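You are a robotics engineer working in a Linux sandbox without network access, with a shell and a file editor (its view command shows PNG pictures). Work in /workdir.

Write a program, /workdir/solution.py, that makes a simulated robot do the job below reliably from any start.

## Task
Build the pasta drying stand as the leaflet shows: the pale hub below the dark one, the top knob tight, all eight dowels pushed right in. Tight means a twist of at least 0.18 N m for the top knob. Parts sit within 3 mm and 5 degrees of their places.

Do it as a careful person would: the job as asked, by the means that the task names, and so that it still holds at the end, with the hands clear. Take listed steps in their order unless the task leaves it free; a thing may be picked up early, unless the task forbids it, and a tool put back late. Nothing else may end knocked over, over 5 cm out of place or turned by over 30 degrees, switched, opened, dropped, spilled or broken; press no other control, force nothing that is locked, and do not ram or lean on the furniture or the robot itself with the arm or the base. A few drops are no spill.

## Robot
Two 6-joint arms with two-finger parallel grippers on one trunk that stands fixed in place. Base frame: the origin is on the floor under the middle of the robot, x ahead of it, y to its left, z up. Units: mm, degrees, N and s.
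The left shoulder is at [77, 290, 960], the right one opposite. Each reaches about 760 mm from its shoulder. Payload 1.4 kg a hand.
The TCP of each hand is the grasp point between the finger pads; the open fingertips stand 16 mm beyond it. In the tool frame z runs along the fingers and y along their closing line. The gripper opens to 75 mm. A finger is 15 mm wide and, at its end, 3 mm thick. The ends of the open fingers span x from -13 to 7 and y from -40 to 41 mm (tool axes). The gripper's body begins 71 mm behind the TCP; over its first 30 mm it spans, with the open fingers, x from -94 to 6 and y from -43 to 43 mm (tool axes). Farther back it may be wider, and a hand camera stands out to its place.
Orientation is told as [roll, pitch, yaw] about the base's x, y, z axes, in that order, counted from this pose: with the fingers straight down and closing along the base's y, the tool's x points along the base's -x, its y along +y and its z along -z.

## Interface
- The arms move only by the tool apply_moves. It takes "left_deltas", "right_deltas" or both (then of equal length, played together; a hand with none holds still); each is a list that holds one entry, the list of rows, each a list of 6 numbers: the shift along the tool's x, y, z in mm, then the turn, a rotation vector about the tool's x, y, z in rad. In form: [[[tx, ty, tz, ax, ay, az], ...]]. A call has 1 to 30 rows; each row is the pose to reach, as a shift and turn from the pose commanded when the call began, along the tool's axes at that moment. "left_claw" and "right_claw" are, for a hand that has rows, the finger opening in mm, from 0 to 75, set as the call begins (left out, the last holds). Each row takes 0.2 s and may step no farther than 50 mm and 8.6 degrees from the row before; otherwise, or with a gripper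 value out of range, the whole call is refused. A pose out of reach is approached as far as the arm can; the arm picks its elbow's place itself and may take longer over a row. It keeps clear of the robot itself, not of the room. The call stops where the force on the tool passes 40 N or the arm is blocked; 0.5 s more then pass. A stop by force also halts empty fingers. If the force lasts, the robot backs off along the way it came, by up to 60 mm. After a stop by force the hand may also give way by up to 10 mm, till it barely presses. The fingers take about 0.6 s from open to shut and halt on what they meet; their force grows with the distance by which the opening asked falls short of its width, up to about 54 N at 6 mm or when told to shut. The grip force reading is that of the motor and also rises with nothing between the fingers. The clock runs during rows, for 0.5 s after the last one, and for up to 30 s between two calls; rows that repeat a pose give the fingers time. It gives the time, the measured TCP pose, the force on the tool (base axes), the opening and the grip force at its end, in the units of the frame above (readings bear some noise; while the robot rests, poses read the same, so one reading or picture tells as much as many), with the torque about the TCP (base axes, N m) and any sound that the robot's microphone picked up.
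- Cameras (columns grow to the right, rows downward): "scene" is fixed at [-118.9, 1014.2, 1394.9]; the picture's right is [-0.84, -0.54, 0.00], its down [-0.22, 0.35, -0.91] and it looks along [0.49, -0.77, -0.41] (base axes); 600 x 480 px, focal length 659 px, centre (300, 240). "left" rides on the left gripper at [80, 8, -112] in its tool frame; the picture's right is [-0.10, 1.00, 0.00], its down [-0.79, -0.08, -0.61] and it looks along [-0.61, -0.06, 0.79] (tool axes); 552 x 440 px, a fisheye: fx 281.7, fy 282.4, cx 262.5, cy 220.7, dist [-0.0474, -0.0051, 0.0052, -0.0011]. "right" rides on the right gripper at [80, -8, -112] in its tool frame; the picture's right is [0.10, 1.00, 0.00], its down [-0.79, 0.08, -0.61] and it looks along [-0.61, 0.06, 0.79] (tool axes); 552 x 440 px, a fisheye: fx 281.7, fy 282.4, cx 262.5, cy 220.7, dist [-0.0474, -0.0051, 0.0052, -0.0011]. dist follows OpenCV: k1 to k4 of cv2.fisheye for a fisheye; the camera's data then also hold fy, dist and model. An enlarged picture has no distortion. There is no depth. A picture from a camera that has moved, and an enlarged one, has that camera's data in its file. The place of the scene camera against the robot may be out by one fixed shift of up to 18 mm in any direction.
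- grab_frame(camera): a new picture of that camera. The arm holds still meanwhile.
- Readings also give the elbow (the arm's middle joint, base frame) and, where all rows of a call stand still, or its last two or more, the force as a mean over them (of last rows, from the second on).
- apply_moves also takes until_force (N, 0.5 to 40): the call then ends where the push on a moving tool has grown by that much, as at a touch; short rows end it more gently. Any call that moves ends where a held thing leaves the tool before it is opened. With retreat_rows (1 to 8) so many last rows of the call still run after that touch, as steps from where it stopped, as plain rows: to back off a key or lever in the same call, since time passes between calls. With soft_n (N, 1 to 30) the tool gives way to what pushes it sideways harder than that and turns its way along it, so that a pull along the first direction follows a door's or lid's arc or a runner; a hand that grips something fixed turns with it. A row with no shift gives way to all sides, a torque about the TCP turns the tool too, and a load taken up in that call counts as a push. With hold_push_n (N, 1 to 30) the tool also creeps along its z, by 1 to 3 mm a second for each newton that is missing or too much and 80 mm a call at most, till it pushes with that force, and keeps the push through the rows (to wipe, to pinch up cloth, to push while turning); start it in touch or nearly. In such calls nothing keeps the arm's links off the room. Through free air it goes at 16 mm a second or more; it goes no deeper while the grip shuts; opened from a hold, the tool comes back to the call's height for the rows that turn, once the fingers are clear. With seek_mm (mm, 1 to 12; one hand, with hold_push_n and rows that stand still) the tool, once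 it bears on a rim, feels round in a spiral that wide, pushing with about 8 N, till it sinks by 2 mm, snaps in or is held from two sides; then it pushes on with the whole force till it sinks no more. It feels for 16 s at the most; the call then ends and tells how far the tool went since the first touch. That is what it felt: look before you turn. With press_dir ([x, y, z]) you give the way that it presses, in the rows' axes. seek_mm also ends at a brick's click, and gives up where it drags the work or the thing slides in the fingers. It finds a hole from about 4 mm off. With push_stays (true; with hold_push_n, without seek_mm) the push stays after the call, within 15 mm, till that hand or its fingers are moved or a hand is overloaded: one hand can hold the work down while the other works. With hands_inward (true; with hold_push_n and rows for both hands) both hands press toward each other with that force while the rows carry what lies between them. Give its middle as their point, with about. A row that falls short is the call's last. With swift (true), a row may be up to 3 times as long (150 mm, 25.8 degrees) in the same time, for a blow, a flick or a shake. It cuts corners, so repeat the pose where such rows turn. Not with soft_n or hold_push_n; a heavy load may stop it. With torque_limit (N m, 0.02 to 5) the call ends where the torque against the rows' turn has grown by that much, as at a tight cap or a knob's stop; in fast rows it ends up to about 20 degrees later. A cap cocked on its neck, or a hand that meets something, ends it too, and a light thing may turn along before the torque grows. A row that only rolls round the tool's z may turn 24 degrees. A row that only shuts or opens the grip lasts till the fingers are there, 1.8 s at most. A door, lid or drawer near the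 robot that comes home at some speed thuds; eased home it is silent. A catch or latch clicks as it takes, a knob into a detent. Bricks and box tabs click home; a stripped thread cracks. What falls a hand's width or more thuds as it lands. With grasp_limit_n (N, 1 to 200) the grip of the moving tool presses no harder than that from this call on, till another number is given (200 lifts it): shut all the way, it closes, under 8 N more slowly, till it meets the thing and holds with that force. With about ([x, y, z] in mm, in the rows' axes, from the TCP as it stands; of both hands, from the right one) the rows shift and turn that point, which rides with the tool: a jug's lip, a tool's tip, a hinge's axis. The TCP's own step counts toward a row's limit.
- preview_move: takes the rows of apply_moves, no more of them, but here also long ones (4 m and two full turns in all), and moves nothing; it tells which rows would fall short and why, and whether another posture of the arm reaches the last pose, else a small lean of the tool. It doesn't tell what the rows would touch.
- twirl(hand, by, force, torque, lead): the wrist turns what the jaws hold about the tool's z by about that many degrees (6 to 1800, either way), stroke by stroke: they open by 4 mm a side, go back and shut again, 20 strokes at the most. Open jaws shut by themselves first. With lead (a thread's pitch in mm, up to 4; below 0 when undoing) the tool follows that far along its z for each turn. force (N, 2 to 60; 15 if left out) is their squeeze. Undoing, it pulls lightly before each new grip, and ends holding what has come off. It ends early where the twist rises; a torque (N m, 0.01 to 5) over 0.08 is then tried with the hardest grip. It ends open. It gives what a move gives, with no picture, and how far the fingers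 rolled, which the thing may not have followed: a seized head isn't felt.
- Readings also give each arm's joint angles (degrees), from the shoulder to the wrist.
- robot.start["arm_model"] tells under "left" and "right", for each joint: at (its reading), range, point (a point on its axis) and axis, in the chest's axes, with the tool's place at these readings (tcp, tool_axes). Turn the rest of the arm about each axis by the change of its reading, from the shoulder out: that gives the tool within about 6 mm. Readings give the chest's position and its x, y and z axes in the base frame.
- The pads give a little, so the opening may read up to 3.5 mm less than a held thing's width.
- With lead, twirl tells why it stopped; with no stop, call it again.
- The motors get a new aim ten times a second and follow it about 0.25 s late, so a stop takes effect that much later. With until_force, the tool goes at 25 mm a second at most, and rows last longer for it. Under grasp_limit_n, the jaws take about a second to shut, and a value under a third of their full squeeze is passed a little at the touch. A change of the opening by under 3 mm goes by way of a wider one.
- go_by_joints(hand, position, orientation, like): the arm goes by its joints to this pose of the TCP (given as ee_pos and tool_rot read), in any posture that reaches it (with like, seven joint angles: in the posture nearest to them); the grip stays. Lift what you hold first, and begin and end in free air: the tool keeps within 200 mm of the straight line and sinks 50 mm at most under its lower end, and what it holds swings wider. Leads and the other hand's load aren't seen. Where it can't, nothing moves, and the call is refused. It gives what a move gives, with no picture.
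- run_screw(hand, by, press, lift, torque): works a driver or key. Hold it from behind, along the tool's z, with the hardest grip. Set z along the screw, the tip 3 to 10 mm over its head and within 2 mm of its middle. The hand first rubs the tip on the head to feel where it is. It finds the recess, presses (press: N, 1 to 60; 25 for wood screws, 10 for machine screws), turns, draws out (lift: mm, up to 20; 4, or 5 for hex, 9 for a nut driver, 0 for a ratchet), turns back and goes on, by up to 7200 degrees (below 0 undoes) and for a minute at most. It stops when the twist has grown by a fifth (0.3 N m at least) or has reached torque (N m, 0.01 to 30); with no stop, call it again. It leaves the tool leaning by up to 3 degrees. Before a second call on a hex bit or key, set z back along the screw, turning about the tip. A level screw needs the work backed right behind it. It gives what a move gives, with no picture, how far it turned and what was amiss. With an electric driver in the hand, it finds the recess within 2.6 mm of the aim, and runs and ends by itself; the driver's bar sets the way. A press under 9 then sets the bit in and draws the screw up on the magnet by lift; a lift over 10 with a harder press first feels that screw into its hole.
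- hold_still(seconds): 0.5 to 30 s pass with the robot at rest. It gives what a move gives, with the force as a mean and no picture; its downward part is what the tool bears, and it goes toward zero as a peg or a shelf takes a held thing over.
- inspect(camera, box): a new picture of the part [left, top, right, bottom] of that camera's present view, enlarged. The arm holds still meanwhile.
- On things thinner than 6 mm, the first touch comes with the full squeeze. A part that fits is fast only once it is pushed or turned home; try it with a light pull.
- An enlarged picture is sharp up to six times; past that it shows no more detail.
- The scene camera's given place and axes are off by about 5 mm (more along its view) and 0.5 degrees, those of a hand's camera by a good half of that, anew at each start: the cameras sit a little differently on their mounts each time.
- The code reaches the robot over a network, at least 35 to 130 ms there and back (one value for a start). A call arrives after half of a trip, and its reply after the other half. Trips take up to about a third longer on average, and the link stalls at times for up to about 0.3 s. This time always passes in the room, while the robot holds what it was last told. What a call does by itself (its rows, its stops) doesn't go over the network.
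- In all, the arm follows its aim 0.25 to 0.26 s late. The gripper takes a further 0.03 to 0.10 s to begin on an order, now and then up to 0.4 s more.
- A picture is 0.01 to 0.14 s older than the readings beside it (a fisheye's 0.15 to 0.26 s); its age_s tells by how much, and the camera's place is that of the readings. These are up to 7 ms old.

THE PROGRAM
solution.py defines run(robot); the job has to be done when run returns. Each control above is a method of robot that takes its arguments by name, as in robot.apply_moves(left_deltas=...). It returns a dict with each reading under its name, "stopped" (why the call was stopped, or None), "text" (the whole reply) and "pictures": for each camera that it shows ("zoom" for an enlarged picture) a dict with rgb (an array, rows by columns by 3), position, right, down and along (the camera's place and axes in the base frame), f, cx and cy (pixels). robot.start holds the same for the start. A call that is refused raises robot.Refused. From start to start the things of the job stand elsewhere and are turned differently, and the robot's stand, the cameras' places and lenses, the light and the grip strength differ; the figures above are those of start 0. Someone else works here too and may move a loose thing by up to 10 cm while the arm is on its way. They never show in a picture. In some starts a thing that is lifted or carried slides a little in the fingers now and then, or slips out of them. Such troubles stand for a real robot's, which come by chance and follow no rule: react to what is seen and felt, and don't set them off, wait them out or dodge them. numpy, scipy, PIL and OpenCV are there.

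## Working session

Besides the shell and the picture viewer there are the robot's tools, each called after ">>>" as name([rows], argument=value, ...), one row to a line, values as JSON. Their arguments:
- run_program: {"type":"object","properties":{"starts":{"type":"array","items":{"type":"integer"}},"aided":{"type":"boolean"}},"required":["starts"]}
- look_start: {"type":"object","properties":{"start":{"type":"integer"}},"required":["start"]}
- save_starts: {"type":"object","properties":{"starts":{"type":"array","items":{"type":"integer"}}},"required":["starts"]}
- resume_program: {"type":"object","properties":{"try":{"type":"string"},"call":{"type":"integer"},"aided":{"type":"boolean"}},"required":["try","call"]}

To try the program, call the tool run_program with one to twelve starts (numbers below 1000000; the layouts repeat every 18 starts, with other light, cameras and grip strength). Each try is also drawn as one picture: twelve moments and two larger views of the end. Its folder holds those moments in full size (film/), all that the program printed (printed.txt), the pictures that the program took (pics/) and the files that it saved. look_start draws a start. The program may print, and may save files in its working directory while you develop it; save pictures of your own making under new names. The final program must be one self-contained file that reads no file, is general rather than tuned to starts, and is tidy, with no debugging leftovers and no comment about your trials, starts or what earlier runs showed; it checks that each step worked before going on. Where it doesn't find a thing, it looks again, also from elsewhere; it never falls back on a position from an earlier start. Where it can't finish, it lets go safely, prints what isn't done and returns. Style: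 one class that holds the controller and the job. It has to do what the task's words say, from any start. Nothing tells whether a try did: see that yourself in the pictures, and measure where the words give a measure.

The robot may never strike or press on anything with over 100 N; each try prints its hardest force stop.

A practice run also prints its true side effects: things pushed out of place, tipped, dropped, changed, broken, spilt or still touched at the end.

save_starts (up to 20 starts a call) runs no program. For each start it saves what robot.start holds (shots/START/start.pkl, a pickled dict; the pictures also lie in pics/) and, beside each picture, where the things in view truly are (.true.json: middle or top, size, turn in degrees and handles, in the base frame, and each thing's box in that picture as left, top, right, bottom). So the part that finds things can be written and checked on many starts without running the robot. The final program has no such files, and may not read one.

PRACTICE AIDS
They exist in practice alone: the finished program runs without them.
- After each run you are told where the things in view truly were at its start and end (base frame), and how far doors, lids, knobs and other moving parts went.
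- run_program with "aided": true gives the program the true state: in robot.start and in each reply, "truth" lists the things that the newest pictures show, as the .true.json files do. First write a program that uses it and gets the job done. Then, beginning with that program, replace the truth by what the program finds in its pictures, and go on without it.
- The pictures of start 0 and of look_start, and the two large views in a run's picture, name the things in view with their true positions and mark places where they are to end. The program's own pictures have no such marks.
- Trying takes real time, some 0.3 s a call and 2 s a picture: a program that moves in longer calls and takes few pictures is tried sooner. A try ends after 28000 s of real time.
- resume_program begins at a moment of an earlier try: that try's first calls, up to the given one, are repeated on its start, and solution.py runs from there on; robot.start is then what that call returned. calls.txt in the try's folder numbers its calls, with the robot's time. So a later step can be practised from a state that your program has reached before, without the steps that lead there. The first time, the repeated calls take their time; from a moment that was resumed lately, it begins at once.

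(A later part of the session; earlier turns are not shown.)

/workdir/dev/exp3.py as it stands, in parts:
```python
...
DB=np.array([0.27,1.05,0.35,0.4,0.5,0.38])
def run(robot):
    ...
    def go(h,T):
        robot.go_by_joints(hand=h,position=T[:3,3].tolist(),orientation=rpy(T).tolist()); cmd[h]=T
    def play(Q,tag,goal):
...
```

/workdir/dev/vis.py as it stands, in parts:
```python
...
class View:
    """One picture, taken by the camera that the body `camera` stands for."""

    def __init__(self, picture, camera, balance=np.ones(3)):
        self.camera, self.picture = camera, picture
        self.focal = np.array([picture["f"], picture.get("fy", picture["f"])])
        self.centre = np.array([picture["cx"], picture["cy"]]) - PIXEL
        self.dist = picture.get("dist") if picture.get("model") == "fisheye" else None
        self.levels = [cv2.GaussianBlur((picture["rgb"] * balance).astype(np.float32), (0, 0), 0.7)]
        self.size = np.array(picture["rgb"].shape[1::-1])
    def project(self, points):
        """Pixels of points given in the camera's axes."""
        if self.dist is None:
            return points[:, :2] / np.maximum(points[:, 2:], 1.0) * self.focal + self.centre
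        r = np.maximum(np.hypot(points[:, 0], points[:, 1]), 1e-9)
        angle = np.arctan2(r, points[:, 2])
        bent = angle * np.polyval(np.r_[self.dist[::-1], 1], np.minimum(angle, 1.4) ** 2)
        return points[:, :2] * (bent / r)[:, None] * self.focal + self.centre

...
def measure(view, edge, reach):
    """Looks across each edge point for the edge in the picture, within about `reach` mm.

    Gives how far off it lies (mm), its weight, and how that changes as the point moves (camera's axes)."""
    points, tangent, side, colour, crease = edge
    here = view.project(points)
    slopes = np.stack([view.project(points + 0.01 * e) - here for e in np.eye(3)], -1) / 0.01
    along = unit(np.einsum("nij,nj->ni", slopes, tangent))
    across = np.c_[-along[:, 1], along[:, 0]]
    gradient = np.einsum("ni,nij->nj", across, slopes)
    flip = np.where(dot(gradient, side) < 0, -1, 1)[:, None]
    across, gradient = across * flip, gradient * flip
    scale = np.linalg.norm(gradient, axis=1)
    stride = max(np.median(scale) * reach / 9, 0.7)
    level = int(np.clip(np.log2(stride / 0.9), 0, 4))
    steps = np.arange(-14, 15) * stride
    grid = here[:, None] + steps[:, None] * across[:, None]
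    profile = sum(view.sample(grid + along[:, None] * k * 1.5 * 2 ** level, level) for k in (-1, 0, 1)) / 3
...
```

```bash
cd /workdir; mkdir -p old src; cp dev/*.py old/
cat > src/a_space.py <<'E'
"""Builds the pasta drying stand of the leaflet with two arms and their hand cameras.

Units are mm, degrees and N. Poses are 4 x 4 matrices; most helpers also take stacks of them.
"""
import itertools

import cv2
import numpy as np
from scipy.linalg import block_diag
from scipy.spatial import ConvexHull
from scipy.spatial.transform import Rotation

TABLE = 740.0
EYE = np.eye(4)


# ---------------------------------------------------------------- poses

def pose(rotation, position):
    m = np.zeros(np.broadcast_shapes(np.shape(rotation)[:-2], np.shape(position)[:-1]) + (4, 4))
    m[..., :3, :3], m[..., :3, 3], m[..., 3, 3] = rotation, position, 1.0
    return m


def shift(x=0.0, y=0.0, z=0.0):
    return pose(EYE[:3, :3], np.stack(np.broadcast_arrays(x, y, z), -1))


def rot(axis, degrees):
    c, s = np.cos(np.radians(degrees)), np.sin(np.radians(degrees))
    i, j = ((1, 2), (2, 0), (0, 1))["xyz".index(axis)]
    m = np.tile(EYE, np.shape(c) + (1, 1))
    m[..., i, i], m[..., j, j], m[..., i, j], m[..., j, i] = c, c, -s, s
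    return m


def inv(m):
    back = m[..., :3, :3].swapaxes(-1, -2)
    return pose(back, -(back @ m[..., :3, 3:])[..., 0])


def carry(m, points):
    return np.asarray(points, float) @ m[..., :3, :3].swapaxes(-1, -2) + (
        m[..., None, :3, 3] if np.ndim(points) > 1 else m[..., :3, 3])


def twist(m):
    """A pose as a shift and a rotation vector (rad)."""
    return np.concatenate([m[..., :3, 3], Rotation.from_matrix(m[..., :3, :3]).as_rotvec()], -1)


def untwist(v):
    return pose(Rotation.from_rotvec(v[..., 3:]).as_matrix(), v[..., :3])


def adjoint(m):
    r, (x, y, z) = m[:3, :3], m[:3, 3]
    a = np.zeros((6, 6))
    a[:3, :3], a[3:, 3:], a[:3, 3:] = r, r, np.array([[0, -z, y], [z, 0, -x], [-y, x, 0]]) @ r
    return a


def between(a, b, shares):
    """Poses on the straight way from a to b."""
    return a @ untwist(np.asarray(shares, float)[..., None] * twist(inv(a) @ b))


def apart(a, b):
    """The distance and the angle between two poses."""
    step = twist(inv(a) @ b)
    return np.linalg.norm(step[..., :3], axis=-1), np.degrees(np.linalg.norm(step[..., 3:], axis=-1))


def angle(a, b):
    return np.degrees(np.arccos(np.clip(dot(unit(a), unit(b)), -1, 1)))


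def unit(v):
    v = np.asarray(v, float)
    return v / np.maximum(np.linalg.norm(v, axis=-1, keepdims=True), 1e-12)


def dot(a, b):
    return (a * b).sum(-1)


def grid(*axes):
    """All combinations of the given values, as one flat array for each axis."""
    return [a.ravel() for a in np.meshgrid(*axes, indexing="ij")]


def spread(mm, degrees):
    """Standard deviations of a pose along and about its own axes."""
    return np.r_[np.broadcast_to(mm, 3), np.radians(np.broadcast_to(degrees, 3))]


# ---------------------------------------------------------------- arm kinematics

SIDE = {"left": -1.0, "right": 1.0}
DOWN = pose(np.diag([-1.0, 1.0, -1.0]), [0, 0, 0])
FLANGE = pose([[0, 0, 1], [0, 1, 0], [-1, 0, 0]], [166.3, 0, -44])
JOINT_LOW = np.array([-100.0, -60.0, 16.0, -88.0, 8.0, -118.0])
JOINT_HIGH = np.array([100.0, 118.0, 165.0, 88.0, 172.0, 118.0])


def pointing(yaw, tilt, roll=0.0):
    """A tool rolled about its fingers, then tilted from straight down toward the heading `yaw`."""
    return rot("z", yaw) @ rot("y", -np.asarray(tilt)) @ rot("z", roll) @ DOWN


def links(hand, q):
    """The frames of the six joints and of the tool."""
    s, q = SIDE[hand], np.moveaxis(q, -1, 0)
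    steps = (shift(60, -300 * s, 960) @ rot("z", s * q[0]), shift(20) @ rot("y", q[1]),
             shift(z=264) @ rot("y", q[2] - 90), shift(245, 0, 60) @ rot("y", q[3]),
             shift(74) @ rot("z", -s * (q[4] - 90)), rot("x", s * q[5]), FLANGE)
    return list(itertools.accumulate(steps, np.matmul))


def forward(hand, q):
    return links(hand, q)[-1]


def inverse(hand, tool):
    """The joint angles for a tool pose, NaN where it is out of reach."""
    s, flange = SIDE[hand], tool @ inv(FLANGE)
    x, y, z = np.moveaxis(flange[..., :3, 3] - [60, -300 * s, 960], -1, 0)
    heading = np.degrees(np.arctan2(y, x))
    r = rot("z", -heading) @ flange
    pitch, yaw = np.arctan2(-r[..., 2, 0], r[..., 0, 0]), np.arcsin(np.clip(r[..., 1, 0], -1, 1))
    roll = np.arctan2(-r[..., 1, 2], r[..., 1, 1])
    u, v = np.hypot(x, y) - 20 - 74 * np.cos(pitch), z + 74 * np.sin(pitch)
    upper, fore, span = 264.0, np.hypot(245, 60), np.hypot(u, v)
    span = np.where((span > 30) & (span < upper + fore - 0.01), span, np.nan)
    shoulder = np.arctan2(u, v) - np.arccos((upper ** 2 + span ** 2 - fore ** 2) / (2 * upper * span))
    elbow = np.pi + np.arctan2(60, 245) - np.arccos((upper ** 2 + fore ** 2 - span ** 2) / (2 * upper * fore))
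    return np.degrees(np.stack([s * np.radians(heading), shoulder, elbow, pitch - shoulder - elbow + np.pi / 2,
                                np.pi / 2 - s * yaw, s * roll], -1))


def leeway(q):
    """How many degrees the joints are from their nearest limit."""
    return np.nan_to_num(np.minimum(q - JOINT_LOW, JOINT_HIGH - q), nan=-99.0).min(-1)


def joint_axes(hand, frames):
    s = SIDE[hand]
    return np.stack([sign * f[..., :3, i] for f, i, sign in zip(frames, (2, 1, 1, 1, 2, 0), (s, 1, 1, 1, -s, s))], -2)


def joint_slopes(hand, q):
    """How the tool moves, in its own axes, for a degree of each joint."""
    frames = links(hand, q)
    axes, tool = joint_axes(hand, frames), frames[-1]
    arms = tool[:3, 3] - np.array([f[:3, 3] for f in frames[:6]])
    return np.radians(np.c_[np.cross(axes, arms) @ tool[:3, :3], axes @ tool[:3, :3]].T)


def joint_loads(hand, q):
    """The torque (N m) that the arm's weight puts on each joint."""
    frames = links(hand, q)
    axes, loads = joint_axes(hand, frames), np.zeros(np.shape(q))
    masses = ([0, 0, 132], 1.3), ([122, 0, 55], 1.0), ([55, 0, 40], 0.45), ([5, 0, 0], 0.4), ([70, 0, 0], 0.7)
    for link, (centre, mass) in enumerate(masses, 1):
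        for j in range(link + 1):
            arm = carry(frames[link], centre) - frames[j][..., :3, 3]
            loads[..., j] += dot(np.cross(arm, [0, 0, -9.81e-3 * mass]), axes[..., j, :])
    return loads
E
cat > src/b_shapes.py <<'E'
from a_space import *


# ---------------------------------------------------------------- colours

TABLE_RGB = np.array([78.6, 95.0, 111.0])
# Hue (degrees, in the plane of log red/green and log blue/green) and the saturation from which a colour counts.
COLOURS = {"wood": (-58, 0.13), "dark": (-42, 0.10), "green": (-151, 0.2), "red": (-6, 0.4), "blue": (140, 0.36),
           "white": (0, -1), "steel": (0, -1), "hand": (0, -1), "table": (140, 0.06)}
HUES = np.array(list(COLOURS.values()), np.float32)
INDEX = {name: i for i, name in enumerate(COLOURS)}


def likeness(rgb, colour):
    """How well pixels match a colour (its INDEX), from 0 to 1."""
    green = rgb[..., 1] + 3
    a, b = np.log((rgb[..., 0] + 3) / green), np.log((rgb[..., 2] + 3) / green)
    hue, least = np.radians(HUES[colour, 0]), HUES[colour, 1]
    along, across = a * np.cos(hue) + b * np.sin(hue), b * np.cos(hue) - a * np.sin(hue)
    off = np.square(across / (0.08 + 0.35 * np.abs(along)))
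    tinted = np.clip((along - least) / 0.1, 0, 1) * np.exp(-np.minimum(off * off, 30))
    bright = np.clip((green - 70) / 40, 0, 1)
    shade = np.where(colour == INDEX["hand"], 1 - bright, bright)
    return np.where(least > 0, tinted, np.exp(-np.minimum(np.square((a * a + b * b) / 0.15 ** 2), 30)) * shade)


# ---------------------------------------------------------------- shapes

def polygon(radius, sides, phase=0.0):
    a = np.radians(phase + 360.0 / sides * np.arange(sides))
    return radius * np.c_[np.cos(a), np.sin(a)]


def rectangle(width, height):
    return np.array([[1, 1], [-1, 1], [-1, -1], [1, -1]]) * [width / 2, height / 2]


class Shape:
    """A part as points along its rounded edges (for the cameras), convex solids and a filling of balls."""
    CORNER, RIM, FLANK = range(3)

    def __init__(self, colour, step=2.0):
        self.colour, self.step = colour, step
        self.rows, self.solids, self.corners, self.balls = np.zeros((0, 15)), [], [], np.zeros((0, 4))

    def paint(self, colour):
        self.colour = colour
        return self

    def fill(self, radius, x=0.0, y=0.0, z=0.0):
        centres = np.transpose(grid(x, y, z))
        self.balls = np.vstack([self.balls, np.c_[centres, np.full(len(centres), radius)]])
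        return self

    def add(self, at, centre, tangent, n1, n2, radius, kind):
        vectors = [np.broadcast_to(v, centre.shape) @ at[:3, :3].T for v in (tangent, n1, n2)]
        extra = np.tile([radius, kind, INDEX[self.colour]], (len(centre), 1))
        self.rows = np.vstack([self.rows, np.hstack([carry(at, centre), *vectors, extra])])

    def line(self, at, a, b, n1, n2, radius, kind):
        a, b, n1, n2 = (np.asarray(v, float) for v in (a, b, n1, n2))
        length = np.linalg.norm(b - a)
        along = np.linspace(1.2 / length, 1 - 1.2 / length, max(int(length / self.step), 4))[:, None]
        inset = radius * (n1 + n2) / (1 + n1 @ n2) if kind == self.CORNER else 0
        self.add(at, a + along * (b - a) - inset, unit(b - a), n1, n2, radius, kind)

    def hull(self, points, inset=0.0):
        planes = np.unique(ConvexHull(points).equations.round(4), axis=0)
        self.solids.append(np.c_[planes[:, :3], -planes[:, 3] - inset])
        self.corners.append(np.asarray(points, float))
        return self

    def solid(self, outline, z0, z1, at=EYE, inset=0.0):
        return self.hull(carry(at, np.vstack([np.c_[outline, np.full(len(outline), z)] for z in (z0, z1)])), inset)

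    def prism(self, outline, z0, z1, bevel=0.5, at=EYE, convex=True):
        outline = np.asarray(outline, float)
        d = unit(np.roll(outline, -1, 0) - outline)
        for i, (a, b) in enumerate(zip(outline, np.roll(outline, -1, 0))):
            n, before = [d[i, 1], -d[i, 0], 0], [d[i - 1, 1], -d[i - 1, 0], 0]
            self.line(at, [*a, z0], [*b, z0], n, [0, 0, -1], bevel, self.CORNER)
            self.line(at, [*a, z1], [*b, z1], n, [0, 0, 1], bevel, self.CORNER)
            self.line(at, [*a, z0], [*a, z1], n, before, bevel, self.CORNER)
        return self.solid(outline, z0, z1, at, 0.3 * bevel) if convex else self

    def circle(self, radius):
        ring = polygon(1.0, max(int(6.3 * radius / self.step), 28))
        return np.c_[ring, np.zeros(len(ring))], np.c_[-ring[:, 1], ring[:, 0], np.zeros(len(ring))]

    def cylinder(self, radius, z0, z1, bevels=(0.4, 0.4)):
        out, tangent = self.circle(radius)
        for z, up, bevel in ((z0, -1, bevels[0]), (z1, 1, bevels[1])):
            self.add(EYE, out * (radius - bevel) + [0, 0, z - up * bevel], tangent, out, [0, 0, up], bevel, self.CORNER)
        ends = [0, 0, z0 + bevels[0]], [0, 0, z1 - bevels[1]]
        for a, b in (ends, ends[::-1]):
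            self.line(EYE, a, b, [0, 0, 0], [0, 0, 0], radius, self.FLANK)
        return self.solid(polygon(radius, 12), z0 + bevels[0] / 3, z1 - bevels[1] / 3)

    def round_hole(self, radius, at):
        out, tangent = self.circle(radius)
        self.add(at, out * radius, tangent, [0, 0, 1], -out, 0.0, self.RIM)
        return self

    def square_hole(self, width, at):
        corners = np.c_[rectangle(width, width), np.zeros(4)]
        for a, b in zip(corners, np.roll(corners, -1, 0)):
            self.line(at, a, b, [0, 0, 1], -unit(a + b), 0.0, self.RIM)
        return self

    def bore(self, width, height):
        return self.square_hole(width, shift(z=height / 2)).square_hole(width, rot("x", 180) @ shift(z=height / 2))

    def outline(self, eye):
        """The edge points that face an eye: places, tangents, the way out of the material, colours and kinds.

        The kind is 0 on the outline, 1 on a crease between two faces in sight and 2 on a hole's rim."""
        centre, tangent, n1, n2 = (self.rows[:, i:i + 3] for i in (0, 3, 6, 9))
        radius, kind = self.rows[:, 12], self.rows[:, 13]
        ray = eye - centre
        across = ray - dot(ray, tangent)[:, None] * tangent
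        side = unit(np.cross(tangent, ray))
        a, b = dot(unit(ray), n1), dot(unit(ray), n2)
        corner, rim, flank = (kind == k for k in (self.CORNER, self.RIM, self.FLANK))
        side *= np.where(dot(side, np.where(rim[:, None], n2, n1 + n2)) < 0, -1, 1)[:, None]
        crease = corner & (a > 0) & (b > 0)
        near = (radius / np.maximum(np.linalg.norm(across, axis=1), radius + 1e-6))[:, None]
        out = np.where(crease[:, None], unit(n1 + n2), side * np.sqrt(1 - near ** 2) + unit(across) * near)
        keep = flank | rim & (a > 0.15) | corner & (np.maximum(a, b) > 0) & ~(
            crease & ((radius > 1.6) | (np.minimum(a, b) < 0.08)))
        points = centre + radius[:, None] * out
        return points[keep], tangent[keep], side[keep], self.rows[keep, 14].astype(int), (crease + 2 * rim)[keep]

    def hides(self, points, eye, margin=-0.1):
        """Which of the points lie behind the solids, grown by a margin, as seen from an eye."""
        hidden = np.zeros(len(points), bool)
        for planes in self.solids:
            start = points @ planes[:, :3].T - planes[:, 3] - margin
            end = planes[:, :3] @ eye - planes[:, 3] - margin
            if ((end > 0) & (start.min(0) > 0)).any():
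                continue
            cut = start / np.where(np.abs(start - end) < 1e-9, 1e-9, start - end)
            enter = np.where(start > 0, np.where(end > 0, 2.0, cut), 0.0).max(1)
            leave = np.where((start <= 0) & (end > 0), cut, 1.0).min(1)
            hidden |= enter < leave
        return hidden

    def distance(self, points):
        """A lower bound for the points' distance from the solids."""
        return np.min([(points @ planes[:, :3].T - planes[:, 3]).max(-1) for planes in self.solids], 0)


def bar(notch_up):
    at = rot("x", 90 if notch_up else -90)
    shape = Shape("wood").prism([[-130, -15], [130, -15], [130, 15], [22.35, 15], [22.35, 0], [-22.35, 0],
                                 [-22.35, 15], [-130, 15]], -22, 22, 0.5, at, convex=False)
    for x, y, width, height in ((0, -7.5, 260, 15), (76.2, 0, 107.6, 30), (-76.2, 0, 107.6, 30)):
        shape.solid(rectangle(width, height) + [x, y], -22, 22, at)
    return shape.square_hole(18.65, shift(z=0 if notch_up else 15)).fill(15, np.linspace(-118, 118, 13), (-10, 10))


def hub(colour, phase):
    shape = Shape(colour, 1.5).prism(polygon(28 / np.cos(np.pi / 8), 8, 22.5), -14, 14, 0.4).bore(14.5, 28)
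    for k in range(4):
        shape.round_hole(5.32, rot("z", phase + 90 * k) @ shift(28) @ rot("y", 90))
    return shape.fill(14, (-12, 12), (-12, 12))


def finger(side):
    """Sections of a finger: place along the tool, back edge, inner and outer face."""
    sections = ((16, -2.95, 0, 3.45), (-11.23, -29.2, 1.17, 8.16), (-40, -54, 3.05, 20.1), (-55, -94, 3, 25),
                (-66, -94, 3, 25))
    rings = [np.array([[6.4, side * inner, z], [6.4, side * outer, z], [back, side * outer, z], [back, side * inner, z]])
             for z, back, inner, outer in sections]
    shape = Shape("hand", 1.5)
    for k, (a, b) in enumerate(zip(rings, rings[1:])):
        shape.hull(np.vstack([a, b]))
        normals = [unit(np.cross(b[j] - a[j], a[(j + 1) % 4] - a[j])) * side for j in range(4)]
        for j in (0, 1, 3) if k < 2 else ():
            shape.line(EYE, a[j], b[j], normals[j], normals[j - 1], 0.3, Shape.CORNER)
        if k == 0:
            shape.line(EYE, a[0] - [0, side * 0.7, 0], a[1] + [0, side * 0.7, 0], normals[0], [0, 0, 1], 0.3,
                       Shape.CORNER)
    for radius, x, y, z in ((2, (-1, 4.5), 1.8, 14), (2.7, (-11, -4, 3.7), 3, 4), (3.6, (-25, -12, 3), 4.6, -11),
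                            (6, (-35, -17, 0), 8, -25), (9, (-45, -24, -3), 11.5, -40),
                            (11, (-83, -57, -31, -5), 14, -59)):
        shape.fill(radius, x, side * y, z)
    return shape


SHAPES = {
    "foot": bar(True).round_hole(4.3, shift(105, 0, 15)),
    "cross": bar(False),
    "post": Shape("wood").prism(rectangle(18, 18), -28.5, 0, 0.8).prism(rectangle(26, 26), 0, 160, 1.7)
    .prism(rectangle(14, 14), 160, 265).paint("steel").cylinder(2.8, 265, 279.5)
    .fill(9, z=-19.5).fill(13, z=np.linspace(13, 147, 8)).fill(7, z=np.linspace(170, 272, 9)),
    "rod": Shape("wood").cylinder(4, -70, 30).paint("blue").cylinder(8, 30, 70, (1.5, 4))
    .fill(4, z=np.linspace(-66, 26, 9)).fill(8, z=(38, 50, 62)),
    "block": Shape("wood").prism(rectangle(50, 50), -15, 15).round_hole(4.75, shift(z=15)),
    "pale": hub("wood", 45),
    "dark": hub("dark", 0),
    "spacer": Shape("green", 1.5).cylinder(15.78, -20, 20).bore(14.5, 40).fill(15.8, z=(-4, 4)),
    "disc": Shape("white", 1.5).cylinder(23, -5, 5).bore(14.5, 10).fill(5, (-14, 0, 14), (-14, 0, 14)),
    "knob": Shape("red", 1.5).cylinder(12, 0, 17, (1, 0.1)).cylinder(16.9, 17, 31, (0.5, 5)).fill(15.5, z=15.5),
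    "dowel": Shape("wood").cylinder(5, -80, 80, (1.4, 1.4)).fill(5, z=np.linspace(-75, 75, 13)),
    "finger+": finger(1),
    "finger-": finger(-1),
    "palm": Shape("hand").solid(rectangle(95, 94), -85, -63, shift(-42)).solid(polygon(29, 10), -195, -80, shift(-44))
    .solid(rectangle(30, 30), -135, -108, shift(88))
    .fill(12, (-78, -44, -6), (-36, 0, 36), -76).fill(31, -44, 0, (-105, -140, -175))
    .fill(19, 83, 0, -120).fill(12, (0, 25, 50), 0, -130),
}
E
cat > src/c_vision.py <<'E'
from b_shapes import *


# ---------------------------------------------------------------- what is known of the scene

class Body:
    """A frame that rides on its parent."""

    def __init__(self, name, local=EYE, parent=None):
        self.name, self.shape, self.local, self.parent, self.slot = name, SHAPES.get(name), local, parent, None

    @property
    def world(self):
        return self.local if self.parent is None else self.parent.world @ self.local

    def chain(self):
        return [self] + (self.parent.chain() if self.parent else [])

    def slopes(self):
        return np.eye(6)

    def nudge(self, step):
        self.local = self.local @ untwist(step)


class Arm(Body):
    """The frame of a tool: where the motors say it is, put right by what the cameras have taught."""
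    # Joint offsets, give under load, passing play, place of the arm's foot, place of the tool.
    DOUBT = np.r_[[2.0] * 6, [0.4] * 6, [0.13] * 6, spread(2.0, 0.3), spread(1.0, 0.4)]
    PLAY = slice(12, 18)

    def __init__(self, hand):
        super().__init__(hand)
        self.errors, self.joints, self.reading, self.command = np.zeros(len(self.DOUBT)), None, EYE, EYE
        self.camera, self.held, self.gains = Body("camera", parent=self), None, None
        self.fingers = [Body(name, parent=self) for name in ("finger+", "finger-")]
        self.parts = self.fingers + [Body("palm", parent=self)]
        self.root = shift(60, -300 * SIDE[hand], 900)

    def true_pose(self, q):
        offset, give, play, foot, tool = self.errors.reshape(5, 6)
        fading = np.exp(-np.abs(q - self.joints).max(-1, keepdims=True) / 25)
        bent = forward(self.name, q + offset + give * joint_loads(self.name, q) + play * fading)
        return self.root @ untwist(foot) @ inv(self.root) @ bent @ untwist(tool)

    def joints_for(self, tool):
        """The motors' angles that truly bring the tool to a pose."""
        wanted = tool @ inv(self.local) @ forward(self.name, self.joints)
        q = inverse(self.name, tool)
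        q = np.where(np.isnan(q), inverse(self.name, wanted), q)
        for _ in range(3):
            q = inverse(self.name, tool @ inv(self.true_pose(q)) @ forward(self.name, q))
        return q

    def slopes(self):
        joints = joint_slopes(self.name, self.joints)
        return np.hstack([joints, joints * joint_loads(self.name, self.joints), joints,
                          adjoint(inv(self.local) @ self.root), np.eye(6)])

    def nudge(self, step):
        self.errors = self.errors + step
        self.local = self.true_pose(self.joints) @ inv(forward(self.name, self.joints)) @ self.reading


class Belief:
    """A Kalman filter over the arms' errors and the poses of cameras and things."""

    def __init__(self):
        self.members, self.cov = [], np.zeros((0, 0))

    def enlist(self, body, doubt):
        body.slot = slice(len(self.cov), len(self.cov) + len(doubt))
        self.members.append(body)
        self.cov = block_diag(self.cov, np.diag(np.square(doubt)))
        return body

    def save(self):
        return self.cov.copy(), [(body, dict(vars(body))) for body in self.members]

    def load(self, saved):
        self.cov, self.members = saved[0].copy(), [body for body, _ in saved[1]]
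        for body, fields in saved[1]:
            vars(body).update(fields)

    def slopes(self, body, seen_from=None):
        """How a body moves in its own axes, against the room or another body, with each entry of the state."""
        slopes, back = np.zeros((6, len(self.cov))), inv(body.world)
        for frames, sign in ((body.chain(), 1), (seen_from.chain() if seen_from else [], -1)):
            for frame in frames:
                if frame.slot:
                    slopes[:, frame.slot] += sign * adjoint(back @ frame.world) @ frame.slopes()
        return slopes

    def doubt(self, body, seen_from=None, at=EYE):
        """Standard deviations (mm and degrees) of a frame on a body."""
        slopes = adjoint(inv(at)) @ self.slopes(body, seen_from)
        return np.sqrt(np.abs(np.diag(slopes @ self.cov @ slopes.T))) / spread(1, 1)

    def loosen(self, body, doubt, at=EYE):
        slopes = adjoint(at) * doubt
        self.cov[body.slot, body.slot] += slopes @ slopes.T

    def reset(self, body, parent, local, doubt):
        body.parent, body.local = parent, local
        self.cov[body.slot], self.cov[:, body.slot] = 0.0, 0.0
        self.loosen(body, doubt)

    def hang(self, body, parent):
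        """Lets a body ride on another one from now on."""
        change = np.eye(len(self.cov))
        change[body.slot] = self.slopes(body, parent)
        self.cov = change @ self.cov @ change.T
        body.parent, body.local = parent, inv(parent.world) @ body.world if parent else body.world

    def follow(self, arm, reading, joints):
        """Takes in a new reading of an arm; the farther it went, the less is known of its play."""
        moved = 99.0 if arm.joints is None else np.abs(joints - arm.joints).max()
        fading, play = np.exp(-moved / 25), np.arange(len(self.cov))[arm.slot][Arm.PLAY]
        self.cov[play] *= fading
        self.cov[:, play] *= fading
        self.cov[play, play] += (1 - fading ** 2) * Arm.DOUBT[Arm.PLAY] ** 2 + (min(moved / 0.3, 1) * 0.07) ** 2
        step = np.zeros(len(arm.errors))
        step[Arm.PLAY] = (fading - 1) * arm.errors[Arm.PLAY]
        arm.reading, arm.joints = reading, joints
        arm.nudge(step)

    def nudge(self, step):
        for body in self.members:
            if step[body.slot].any():
                body.nudge(step[body.slot])

    def tell(self, body, parent, local, doubt):
        """Takes in that a body stands at a pose against another one."""
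        slopes = self.slopes(body, parent)
        off = twist(inv(body.world) @ (parent.world if parent else EYE) @ local)
        gain = np.linalg.solve(slopes @ self.cov @ slopes.T + np.diag(np.square(doubt)), slopes @ self.cov).T
        self.nudge(gain @ off)
        self.cov = self.cov - gain @ slopes @ self.cov

    def align(self, view, bodies, blockers, reach):
        """Shifts the belief so that the bodies' outline, moved as a whole by up to `reach` mm, covers their colours."""
        edges = [view.edges(body, blockers, 200) for body in bodies]
        points, _, side, colour, kind = (np.concatenate(column) for column in zip(*edges))
        if (kind == 0).sum() < 12:
            return
        points, side, colour = points[kind == 0], side[kind == 0], colour[kind == 0]
        offset, scale = view.best_shift(points, side, colour, reach)
        middle = points.mean(0)
        to_middle = adjoint(inv(view.camera.world @ shift(*middle)) @ bodies[0].world)[:3]
        slopes = view.slopes(middle[None])[0] @ to_middle @ self.slopes(bodies[0], view.camera)
        self.nudge(self.cov @ slopes.T @ np.linalg.solve(slopes @ self.cov @ slopes.T + np.eye(2) * scale ** 2, offset))

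    def fit(self, views, bodies, blockers, reaches):
        """Moves the belief until the bodies' edges lie on those in the views.

        Gives for each body the share of its outline that was met, the same for its holes, and the points met."""
        total, sightings, gain = np.zeros(len(self.cov)), [], None
        for reach in reaches:
            sightings = [s for view in views for body in bodies if (s := Sighting(view, body, blockers, reach)).count > 5]
            if not sightings:
                return {body: np.zeros(3) for body in bodies}
            slopes = np.vstack([self.slopes(s.body, s.view.camera) for s in sightings])
            prior = slopes @ self.cov @ slopes.T + np.diag(np.tile(spread(0.06, 0.04), len(sightings)) ** 2)
            now = moved = slopes @ total
            for width in (4, 3, 2, 2, 2):
                normal, pull = zip(*(s.equations(m, width) for s, m in zip(sightings, (moved - now).reshape(-1, 6))))
                normal = block_diag(*normal)
                gain = np.linalg.inv(np.eye(len(prior)) + normal @ prior)
                force = gain @ (np.concatenate(pull) + normal @ now)
                moved = prior @ force
            step = self.cov @ slopes.T @ force - total
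            self.nudge(step)
            total += step
        cross = self.cov @ slopes.T
        self.cov = self.cov - cross @ gain @ normal @ cross.T
        self.cov = (self.cov + self.cov.T) / 2
        tally = {body: np.zeros(4) for body in bodies}
        for sighting in sightings:
            tally[sighting.body] += sighting.tally()
        self.sightings = sightings
        return {body: np.array([t[0] / max(t[1], 1), t[2] / max(t[3], 1), t[0] + t[2]]) for body, t in tally.items()}


class Sighting:
    """How far the edges in one view lie from where a body's edges are expected."""

    def __init__(self, view, body, blockers, reach):
        self.view, self.body, self.edges = view, body, view.edges(body, blockers)
        points, self.kind, self.count = self.edges[0], self.edges[4], len(self.edges[0])
        if self.count > 5:
            self.offset, self.weight, normal, self.scale = view.measure(self.edges, reach)
            self.slopes = np.c_[normal, np.cross(points, normal)] @ adjoint(inv(view.camera.world) @ body.world)
            self.noise = np.hypot(np.hypot(0.12, 0.35 / self.scale), reach / 8)

    def equations(self, moved, width):
        self.left = self.offset - self.slopes @ moved
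        weight = self.weight / (1 + (self.left / (width * self.noise)) ** 2) ** 2 / (12 * self.noise ** 2)
        return (self.slopes.T * weight) @ self.slopes, (self.slopes.T * weight) @ self.offset

    def tally(self):
        self.met = (np.abs(self.left) < np.hypot(0.35, 0.8 / self.scale)) & (self.weight > 0.1)
        return [(points & (self.kind == kind)).sum() for kind in (0, 2) for points in (self.met, True)]


# ---------------------------------------------------------------- pictures

CELL = 3.0
MAP_X, MAP_Y = np.arange(130, 880, CELL), np.arange(-690, 690, CELL)


def camera_pose(picture):
    u, _, v = np.linalg.svd(np.c_[picture["right"], picture["down"], picture["along"]])
    return pose(u @ v, picture["position"])


class View:
    """One picture, taken by the camera that the body `camera` stands for."""

    def __init__(self, picture, camera, gains=np.ones(3)):
        self.camera, self.picture = camera, picture
        self.focal = np.array([picture["f"], picture.get("fy", picture["f"])])
        self.centre = np.array([picture["cx"], picture["cy"]]) - 0.5
        self.dist = picture.get("dist") if picture.get("model") == "fisheye" else None
        self.levels = [cv2.GaussianBlur((picture["rgb"] * gains).astype(np.float32), (0, 0), 0.7)]
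        self.size = np.array(picture["rgb"].shape[1::-1])

    def project(self, points):
        """Pixels of points given in the camera's axes."""
        if self.dist is None:
            return points[:, :2] / np.maximum(points[:, 2:], 1.0) * self.focal + self.centre
        r = np.maximum(np.hypot(points[:, 0], points[:, 1]), 1e-9)
        off_axis = np.arctan2(r, points[:, 2])
        bent = off_axis * np.polyval(np.r_[self.dist[::-1], 1], np.minimum(off_axis, 1.4) ** 2)
        return points[:, :2] * (bent / r)[:, None] * self.focal + self.centre

    def slopes(self, points):
        here = self.project(points)
        return np.stack([self.project(points + 0.01 * e) - here for e in np.eye(3)], -1) / 0.01

    def pixels(self, world_points):
        return self.project(carry(inv(self.camera.world), world_points))

    def contains(self, pixels, border=2.0):
        inside = ((pixels > border) & (pixels < self.size - 1 - border)).all(-1)
        if self.dist is not None:
            inside &= np.linalg.norm((pixels - self.centre) / self.focal, axis=-1) < 0.98
        return inside

    def level(self, level):
        while len(self.levels) <= level:
            self.levels.append(cv2.pyrDown(self.levels[-1]))
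        return self.levels[level]

    def sample(self, pixels, level=0):
        return cv2.remap(self.level(level), (pixels / 2 ** level).astype(np.float32), None, cv2.INTER_LINEAR,
                         borderMode=cv2.BORDER_REPLICATE)

    def from_above(self, height):
        """The picture laid out on the map of the table at a height, and where it has something to show."""
        pixels = self.pixels(np.transpose(grid(MAP_X, MAP_Y, height))).reshape(len(MAP_X), len(MAP_Y), 2)
        return self.sample(pixels), self.contains(pixels)

    def white_balance(self):
        """Gains that give the table its known colour, or None if too little of it shows."""
        rgb, inside = self.from_above(TABLE)
        rgb = rgb[inside & (rgb[..., 2] > 1.1 * rgb[..., 0]) & (rgb[..., 2] > 45)]
        if len(rgb) < 500:
            return None
        gains = TABLE_RGB / np.median(rgb, 0)
        return gains / gains[1]

    def edges(self, body, blockers, limit=500):
        """The body's edge points that the view should show, in the camera's axes."""
        to_camera = inv(self.camera.world) @ body.world
        eye = inv(to_camera)[:3, 3]
        points, tangent, side, colour, kind = body.shape.outline(eye)
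        seen = carry(to_camera, points)
        keep = np.flatnonzero((seen[:, 2] > 20) & self.contains(self.project(seen)))
        keep = keep[(np.arange(len(keep)) % (len(keep) // limit + 1) == 0) | (kind[keep] == 2)]
        lifted = points + unit(eye - points) * 0.6 + side * 0.15
        for other in [body] + [b for b in blockers if b is not body]:
            if len(keep):
                m = inv(other.world) @ body.world
                keep = keep[~other.shape.hides(carry(m, lifted[keep]), carry(m, eye))]
        turn = to_camera[:3, :3].T
        return seen[keep], tangent[keep] @ turn, side[keep] @ turn, colour[keep], kind[keep]

    def measure(self, edges, reach):
        """Looks across each edge point for the edge in the picture, within about `reach` mm.

        Gives how far off it lies (mm), its weight, the direction of that offset and the pixels per mm."""
        points, tangent, side, colour, kind = edges
        here, slopes, crease = self.project(points), self.slopes(points), kind == 1
        along = unit(np.einsum("nij,nj->ni", slopes, tangent))
        across = np.c_[-along[:, 1], along[:, 0]]
        gradient = np.einsum("ni,nij->nj", across, slopes)
        flip = np.where(dot(gradient, side) < 0, -1, 1)[:, None]
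        across, gradient = across * flip, gradient * flip
        scale = np.linalg.norm(gradient, axis=1)
        stride = max(np.median(scale) * reach / 9, 0.7)
        level = int(np.clip(np.log2(stride / 0.9), 0, 4))
        steps = np.arange(-14, 15) * stride
        line = here[:, None] + steps[:, None] * across[:, None]
        profile = sum(self.sample(line + along[:, None] * k * 1.5 * 2 ** level, level) for k in (-1, 0, 1)) / 3
        rise = np.linalg.norm(profile[:, 2:] - profile[:, :-2], axis=2)
        contrast = rise / (profile[:, 1:-1].mean(2) + 20)
        before, mid, after = rise[:, 1:-3], rise[:, 2:-2], rise[:, 3:-1]
        peak = (mid >= before) & (mid > after) & self.contains(line[:, 3:-3])
        bend = np.minimum(before + after - 2 * mid, -1e-6)
        offset = (steps[3:-3] + stride * np.clip((before - after) / (2 * bend), -0.5, 0.5)) / scale[:, None]
        like = likeness(profile, colour[:, None])
        inner = np.maximum(like[:, :-6], like[:, 1:-5])
        inner = np.where(crease[:, None], inner * np.maximum(like[:, 6:], like[:, 5:-1]), inner)
        strength = np.sqrt(np.clip((contrast[:, 2:-2] - 0.03) / 0.2, 0, 1)) * inner * peak
        span = np.maximum(reach, 2.5 / scale)
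        best = np.arange(len(points)), (strength * np.exp(-(offset / span[:, None]) ** 2 * 1.5)).argmax(1)
        return offset[best], strength[best] * np.where(crease, 0.5, 1), gradient / scale[:, None], scale

    def best_shift(self, points, side, colour, reach):
        """The shift in pixels that lays an outline round its colours, and the pixels per mm there."""
        here = self.project(points)
        outward = self.project(points + side) - here
        scale = np.median(np.linalg.norm(outward, axis=1))
        level = int(np.clip(np.log2(scale * reach / 14), 0, 4))
        picture = self.level(level)
        maps = np.zeros((len(COLOURS), *picture.shape[:2]), np.float32)
        for c in np.unique(colour):
            maps[c] = likeness(picture, c)
        span = int(scale * reach / 2 ** level) + 1
        shifts = np.transpose(grid(*[np.arange(-span, span + 1)] * 2))
        score = np.zeros(len(shifts))
        for sign in (1, -1):
            at = np.rint(here / 2 ** level - sign * unit(outward) * max(1.5, 1.5 * scale / 2 ** level))
            at = np.clip(at.astype(int)[:, None] + shifts, 0, np.array(picture.shape[1::-1]) - 1)
            score += sign * maps[colour[:, None], at[..., 1], at[..., 0]].mean(0)
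        return shifts[(score * (1 - 0.15 * dot(shifts, shifts) / span ** 2)).argmax()] * 2 ** level, scale

    def spot(self, shape, colour, rest, heights, yaws, skip, most=3):
        """Places on the table, best first, where a shape in its resting pose would explain a patch of its colour."""
        layers = [self.from_above(TABLE + height) for height in heights]
        patch = np.min([likeness(rgb, INDEX[colour]) * inside for rgb, inside in layers], 0).astype(np.float32)
        patch[skip] = 0
        if patch.sum() < 15:
            return []
        size = int(np.linalg.norm(carry(rest, np.vstack(shape.corners))[:, :2], axis=1).max() / CELL) + 5
        x, y, width, height = cv2.boundingRect((patch > 0.3).astype(np.uint8))
        patch = patch[y:y + height, x:x + width]
        if not patch.size:
            return []
        scores = []
        for yaw in yaws:
            inside = footprint(shape, rot("z", yaw) @ rest, (2 * size + 1,) * 2, [-size * CELL] * 2)
            ring = cv2.dilate(inside, np.ones((7, 7))) - cv2.dilate(inside, np.ones((3, 3)))
            kernel = inside / inside.sum() - ring / ring.sum()
            scores.append(cv2.filter2D(patch, -1, kernel, borderType=cv2.BORDER_CONSTANT))
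        best, turn, found = np.max(scores, 0), np.argmax(scores, 0), []
        while len(found) < most and best.max() > 0.45:
            i, j = np.unravel_index(best.argmax(), best.shape)
            found.append(shift(MAP_X[i + y], MAP_Y[j + x], TABLE) @ rot("z", yaws[turn[i, j]]) @ rest)
            taken = footprint(shape, found[-1], best.shape, [MAP_X[y], MAP_Y[x]])
            best[cv2.dilate(taken, np.ones((9, 9))) > 0] = 0
        return found


def footprint(shape, at, size=(len(MAP_X), len(MAP_Y)), origin=(MAP_X[0], MAP_Y[0])):
    """The cells of a map that a shape covers."""
    cells = np.zeros(size, np.float32)
    for corners in shape.corners:
        outline = (carry(at, corners)[:, :2] - origin)[:, ::-1] / CELL
        cv2.fillConvexPoly(cells, cv2.convexHull(np.rint(outline * 16).astype(np.int32)), 1.0, shift=4)
    return cells
E
cat > dev/t10.py <<'E'
import sys,pickle,time
sys.path.insert(0,'/workdir/src')
from c_vision import *
L=pickle.load(open('/workdir/runs/006_start8/log.pkl','rb'))
print(L[0].keys(), len(L))
for e in L: print(e['hand'],e['r'][e['hand']+'_ee_pos'],e['r'][e['hand']+'_tool_rot'])
E
python3 dev/t10.py | head -40
```

```text
dict_keys(['hand', 'cmd', 'r', 'pic', 'truth']) 32
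right [439.6, -41.1, 939.3] [-6.4, -31.6, -23.4]
right [342.9, -350.0, 997.7] [-5.9, 1.3, 4.5]
right [438.1, -222.8, 981.5] [-4.3, -9.1, 74.1]
right [452.1, -100.6, 951.6] [-11.3, -1.5, 47.5]
right [314.8, -77.2, 945.2] [12.7, -5.3, 20.1]
right [387.3, -4.2, 944.7] [-12.8, -23.7, 32.9]
right [508.5, -407.6, 933.9] [-15.5, -9.4, 60.8]
right [329.6, -45.7, 1003.0] [6.9, -19.6, 30.8]
right [394.5, -323.2, 1007.9] [-10.3, 2.3, 70.7]
right [304.7, -90.8, 938.9] [10.6, -24.2, 40.6]
right [340.3, -358.3, 1031.5] [-7.0, -31.5, 41.3]
right [422.9, -199.2, 957.0] [-14.1, -1.4, 28.0]
right [347.8, -199.5, 1009.1] [-8.3, 8.1, 70.6]
right [341.7, -104.4, 935.2] [0.5, -12.9, 47.7]
right [345.5, -403.0, 1034.6] [-13.1, -21.3, 23.0]
right [314.8, -337.4, 980.1] [-0.1, -26.6, 7.8]
left [393.7, 358.2, 939.2] [-9.1, -27.3, -3.3]
left [463.8, 343.1, 950.7] [1.7, -7.5, -4.8]
left [497.8, 204.5, 930.4] [-8.8, -27.9, -4.3]
left [329.2, 277.6, 964.6] [-12.1, -6.5, -56.0]
left [319.2, 261.7, 971.8] [4.1, -3.1, -57.6]
left [349.0, 190.1, 929.9] [-3.3, -21.8, -4.0]
left [317.7, 29.5, 1006.4] [-2.4, -10.6, -35.1]
left [427.3, 412.5, 1035.5] [4.6, -21.5, 3.0]
left [324.4, 227.6, 982.4] [-6.5, -19.8, -13.4]
left [377.0, 200.2, 998.4] [2.8, -24.1, -38.8]
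left [437.3, 207.1, 976.4] [-2.5, -21.8, -44.7]
left [356.5, -94.6, 996.1] [-12.9, -32.1, -57.4]
left [433.3, 169.5, 1036.8] [-7.9, -32.2, -10.2]
left [468.3, 220.2, 979.2] [-9.6, -35.5, -2.9]
left [355.2, -23.4, 959.7] [-9.0, -7.6, -32.2]
left [358.2, 346.7, 963.3] [9.1, -21.1, -7.7]
```

```bash
cd /workdir; cat > dev/exp4.py <<'E'
import sys, pickle
sys.path.insert(0,'/workdir/src')
from a_space import *
def run(robot):
    log=[]
    for x,y,z,yaw,tilt in ((290,380,1000,8,5),(300,150,1000,-15,5),(420,150,1050,-10,22),(420,380,1050,5,22)):
        for h in SIDE:
            T=shift(x,-SIDE[h]*y,z)@pointing(-SIDE[h]*yaw,tilt)
            robot.go_by_joints(hand=h,position=T[:3,3].tolist(),orientation=Rotation.from_matrix((T@DOWN)[:3,:3]).as_euler('xyz',degrees=True).tolist())
        r=robot.hold_still(seconds=0.5)
        e=dict(r=r,pics={h:robot.grab_frame(camera=h)['pictures'][h] for h in SIDE})
        if not log: e['zooms']={h:robot.inspect(camera=h,box=[120,130,420,430])['pictures']['zoom'] for h in SIDE}
        log.append(e)
    pickle.dump(log,open('log.pkl','wb'))
E
cp dev/exp4.py solution.py; python3 -c "
import sys; sys.path.insert(0,'src')
from a_space import *
for x,y,z,yaw,tilt in ((290,380,1000,8,5),(300,150,1000,-15,5),(420,150,1050,-10,22),(420,380,1050,5,22)):
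    q=inverse('left',shift(x,y,z)@pointing(yaw,tilt)); print(q.round(),leeway(q), np.abs(forward('left',q)-shift(x,y,z)@pointing(yaw,tilt)).max())
"
```

```text
[-18.  -1. 101.  76.  89. -10.] 12.300392295810823 1.1368683772161603e-13
[30.  7. 92. 76. 91. 15.] 11.716373852527127 1.1368683772161603e-13
[23. 18. 67. 73. 95. 12.] 15.038896749504644 2.842170943040401e-14
[-13.  13.  74.  71.  87.  -7.] 17.01157941867369 1.1368683772161603e-13
```

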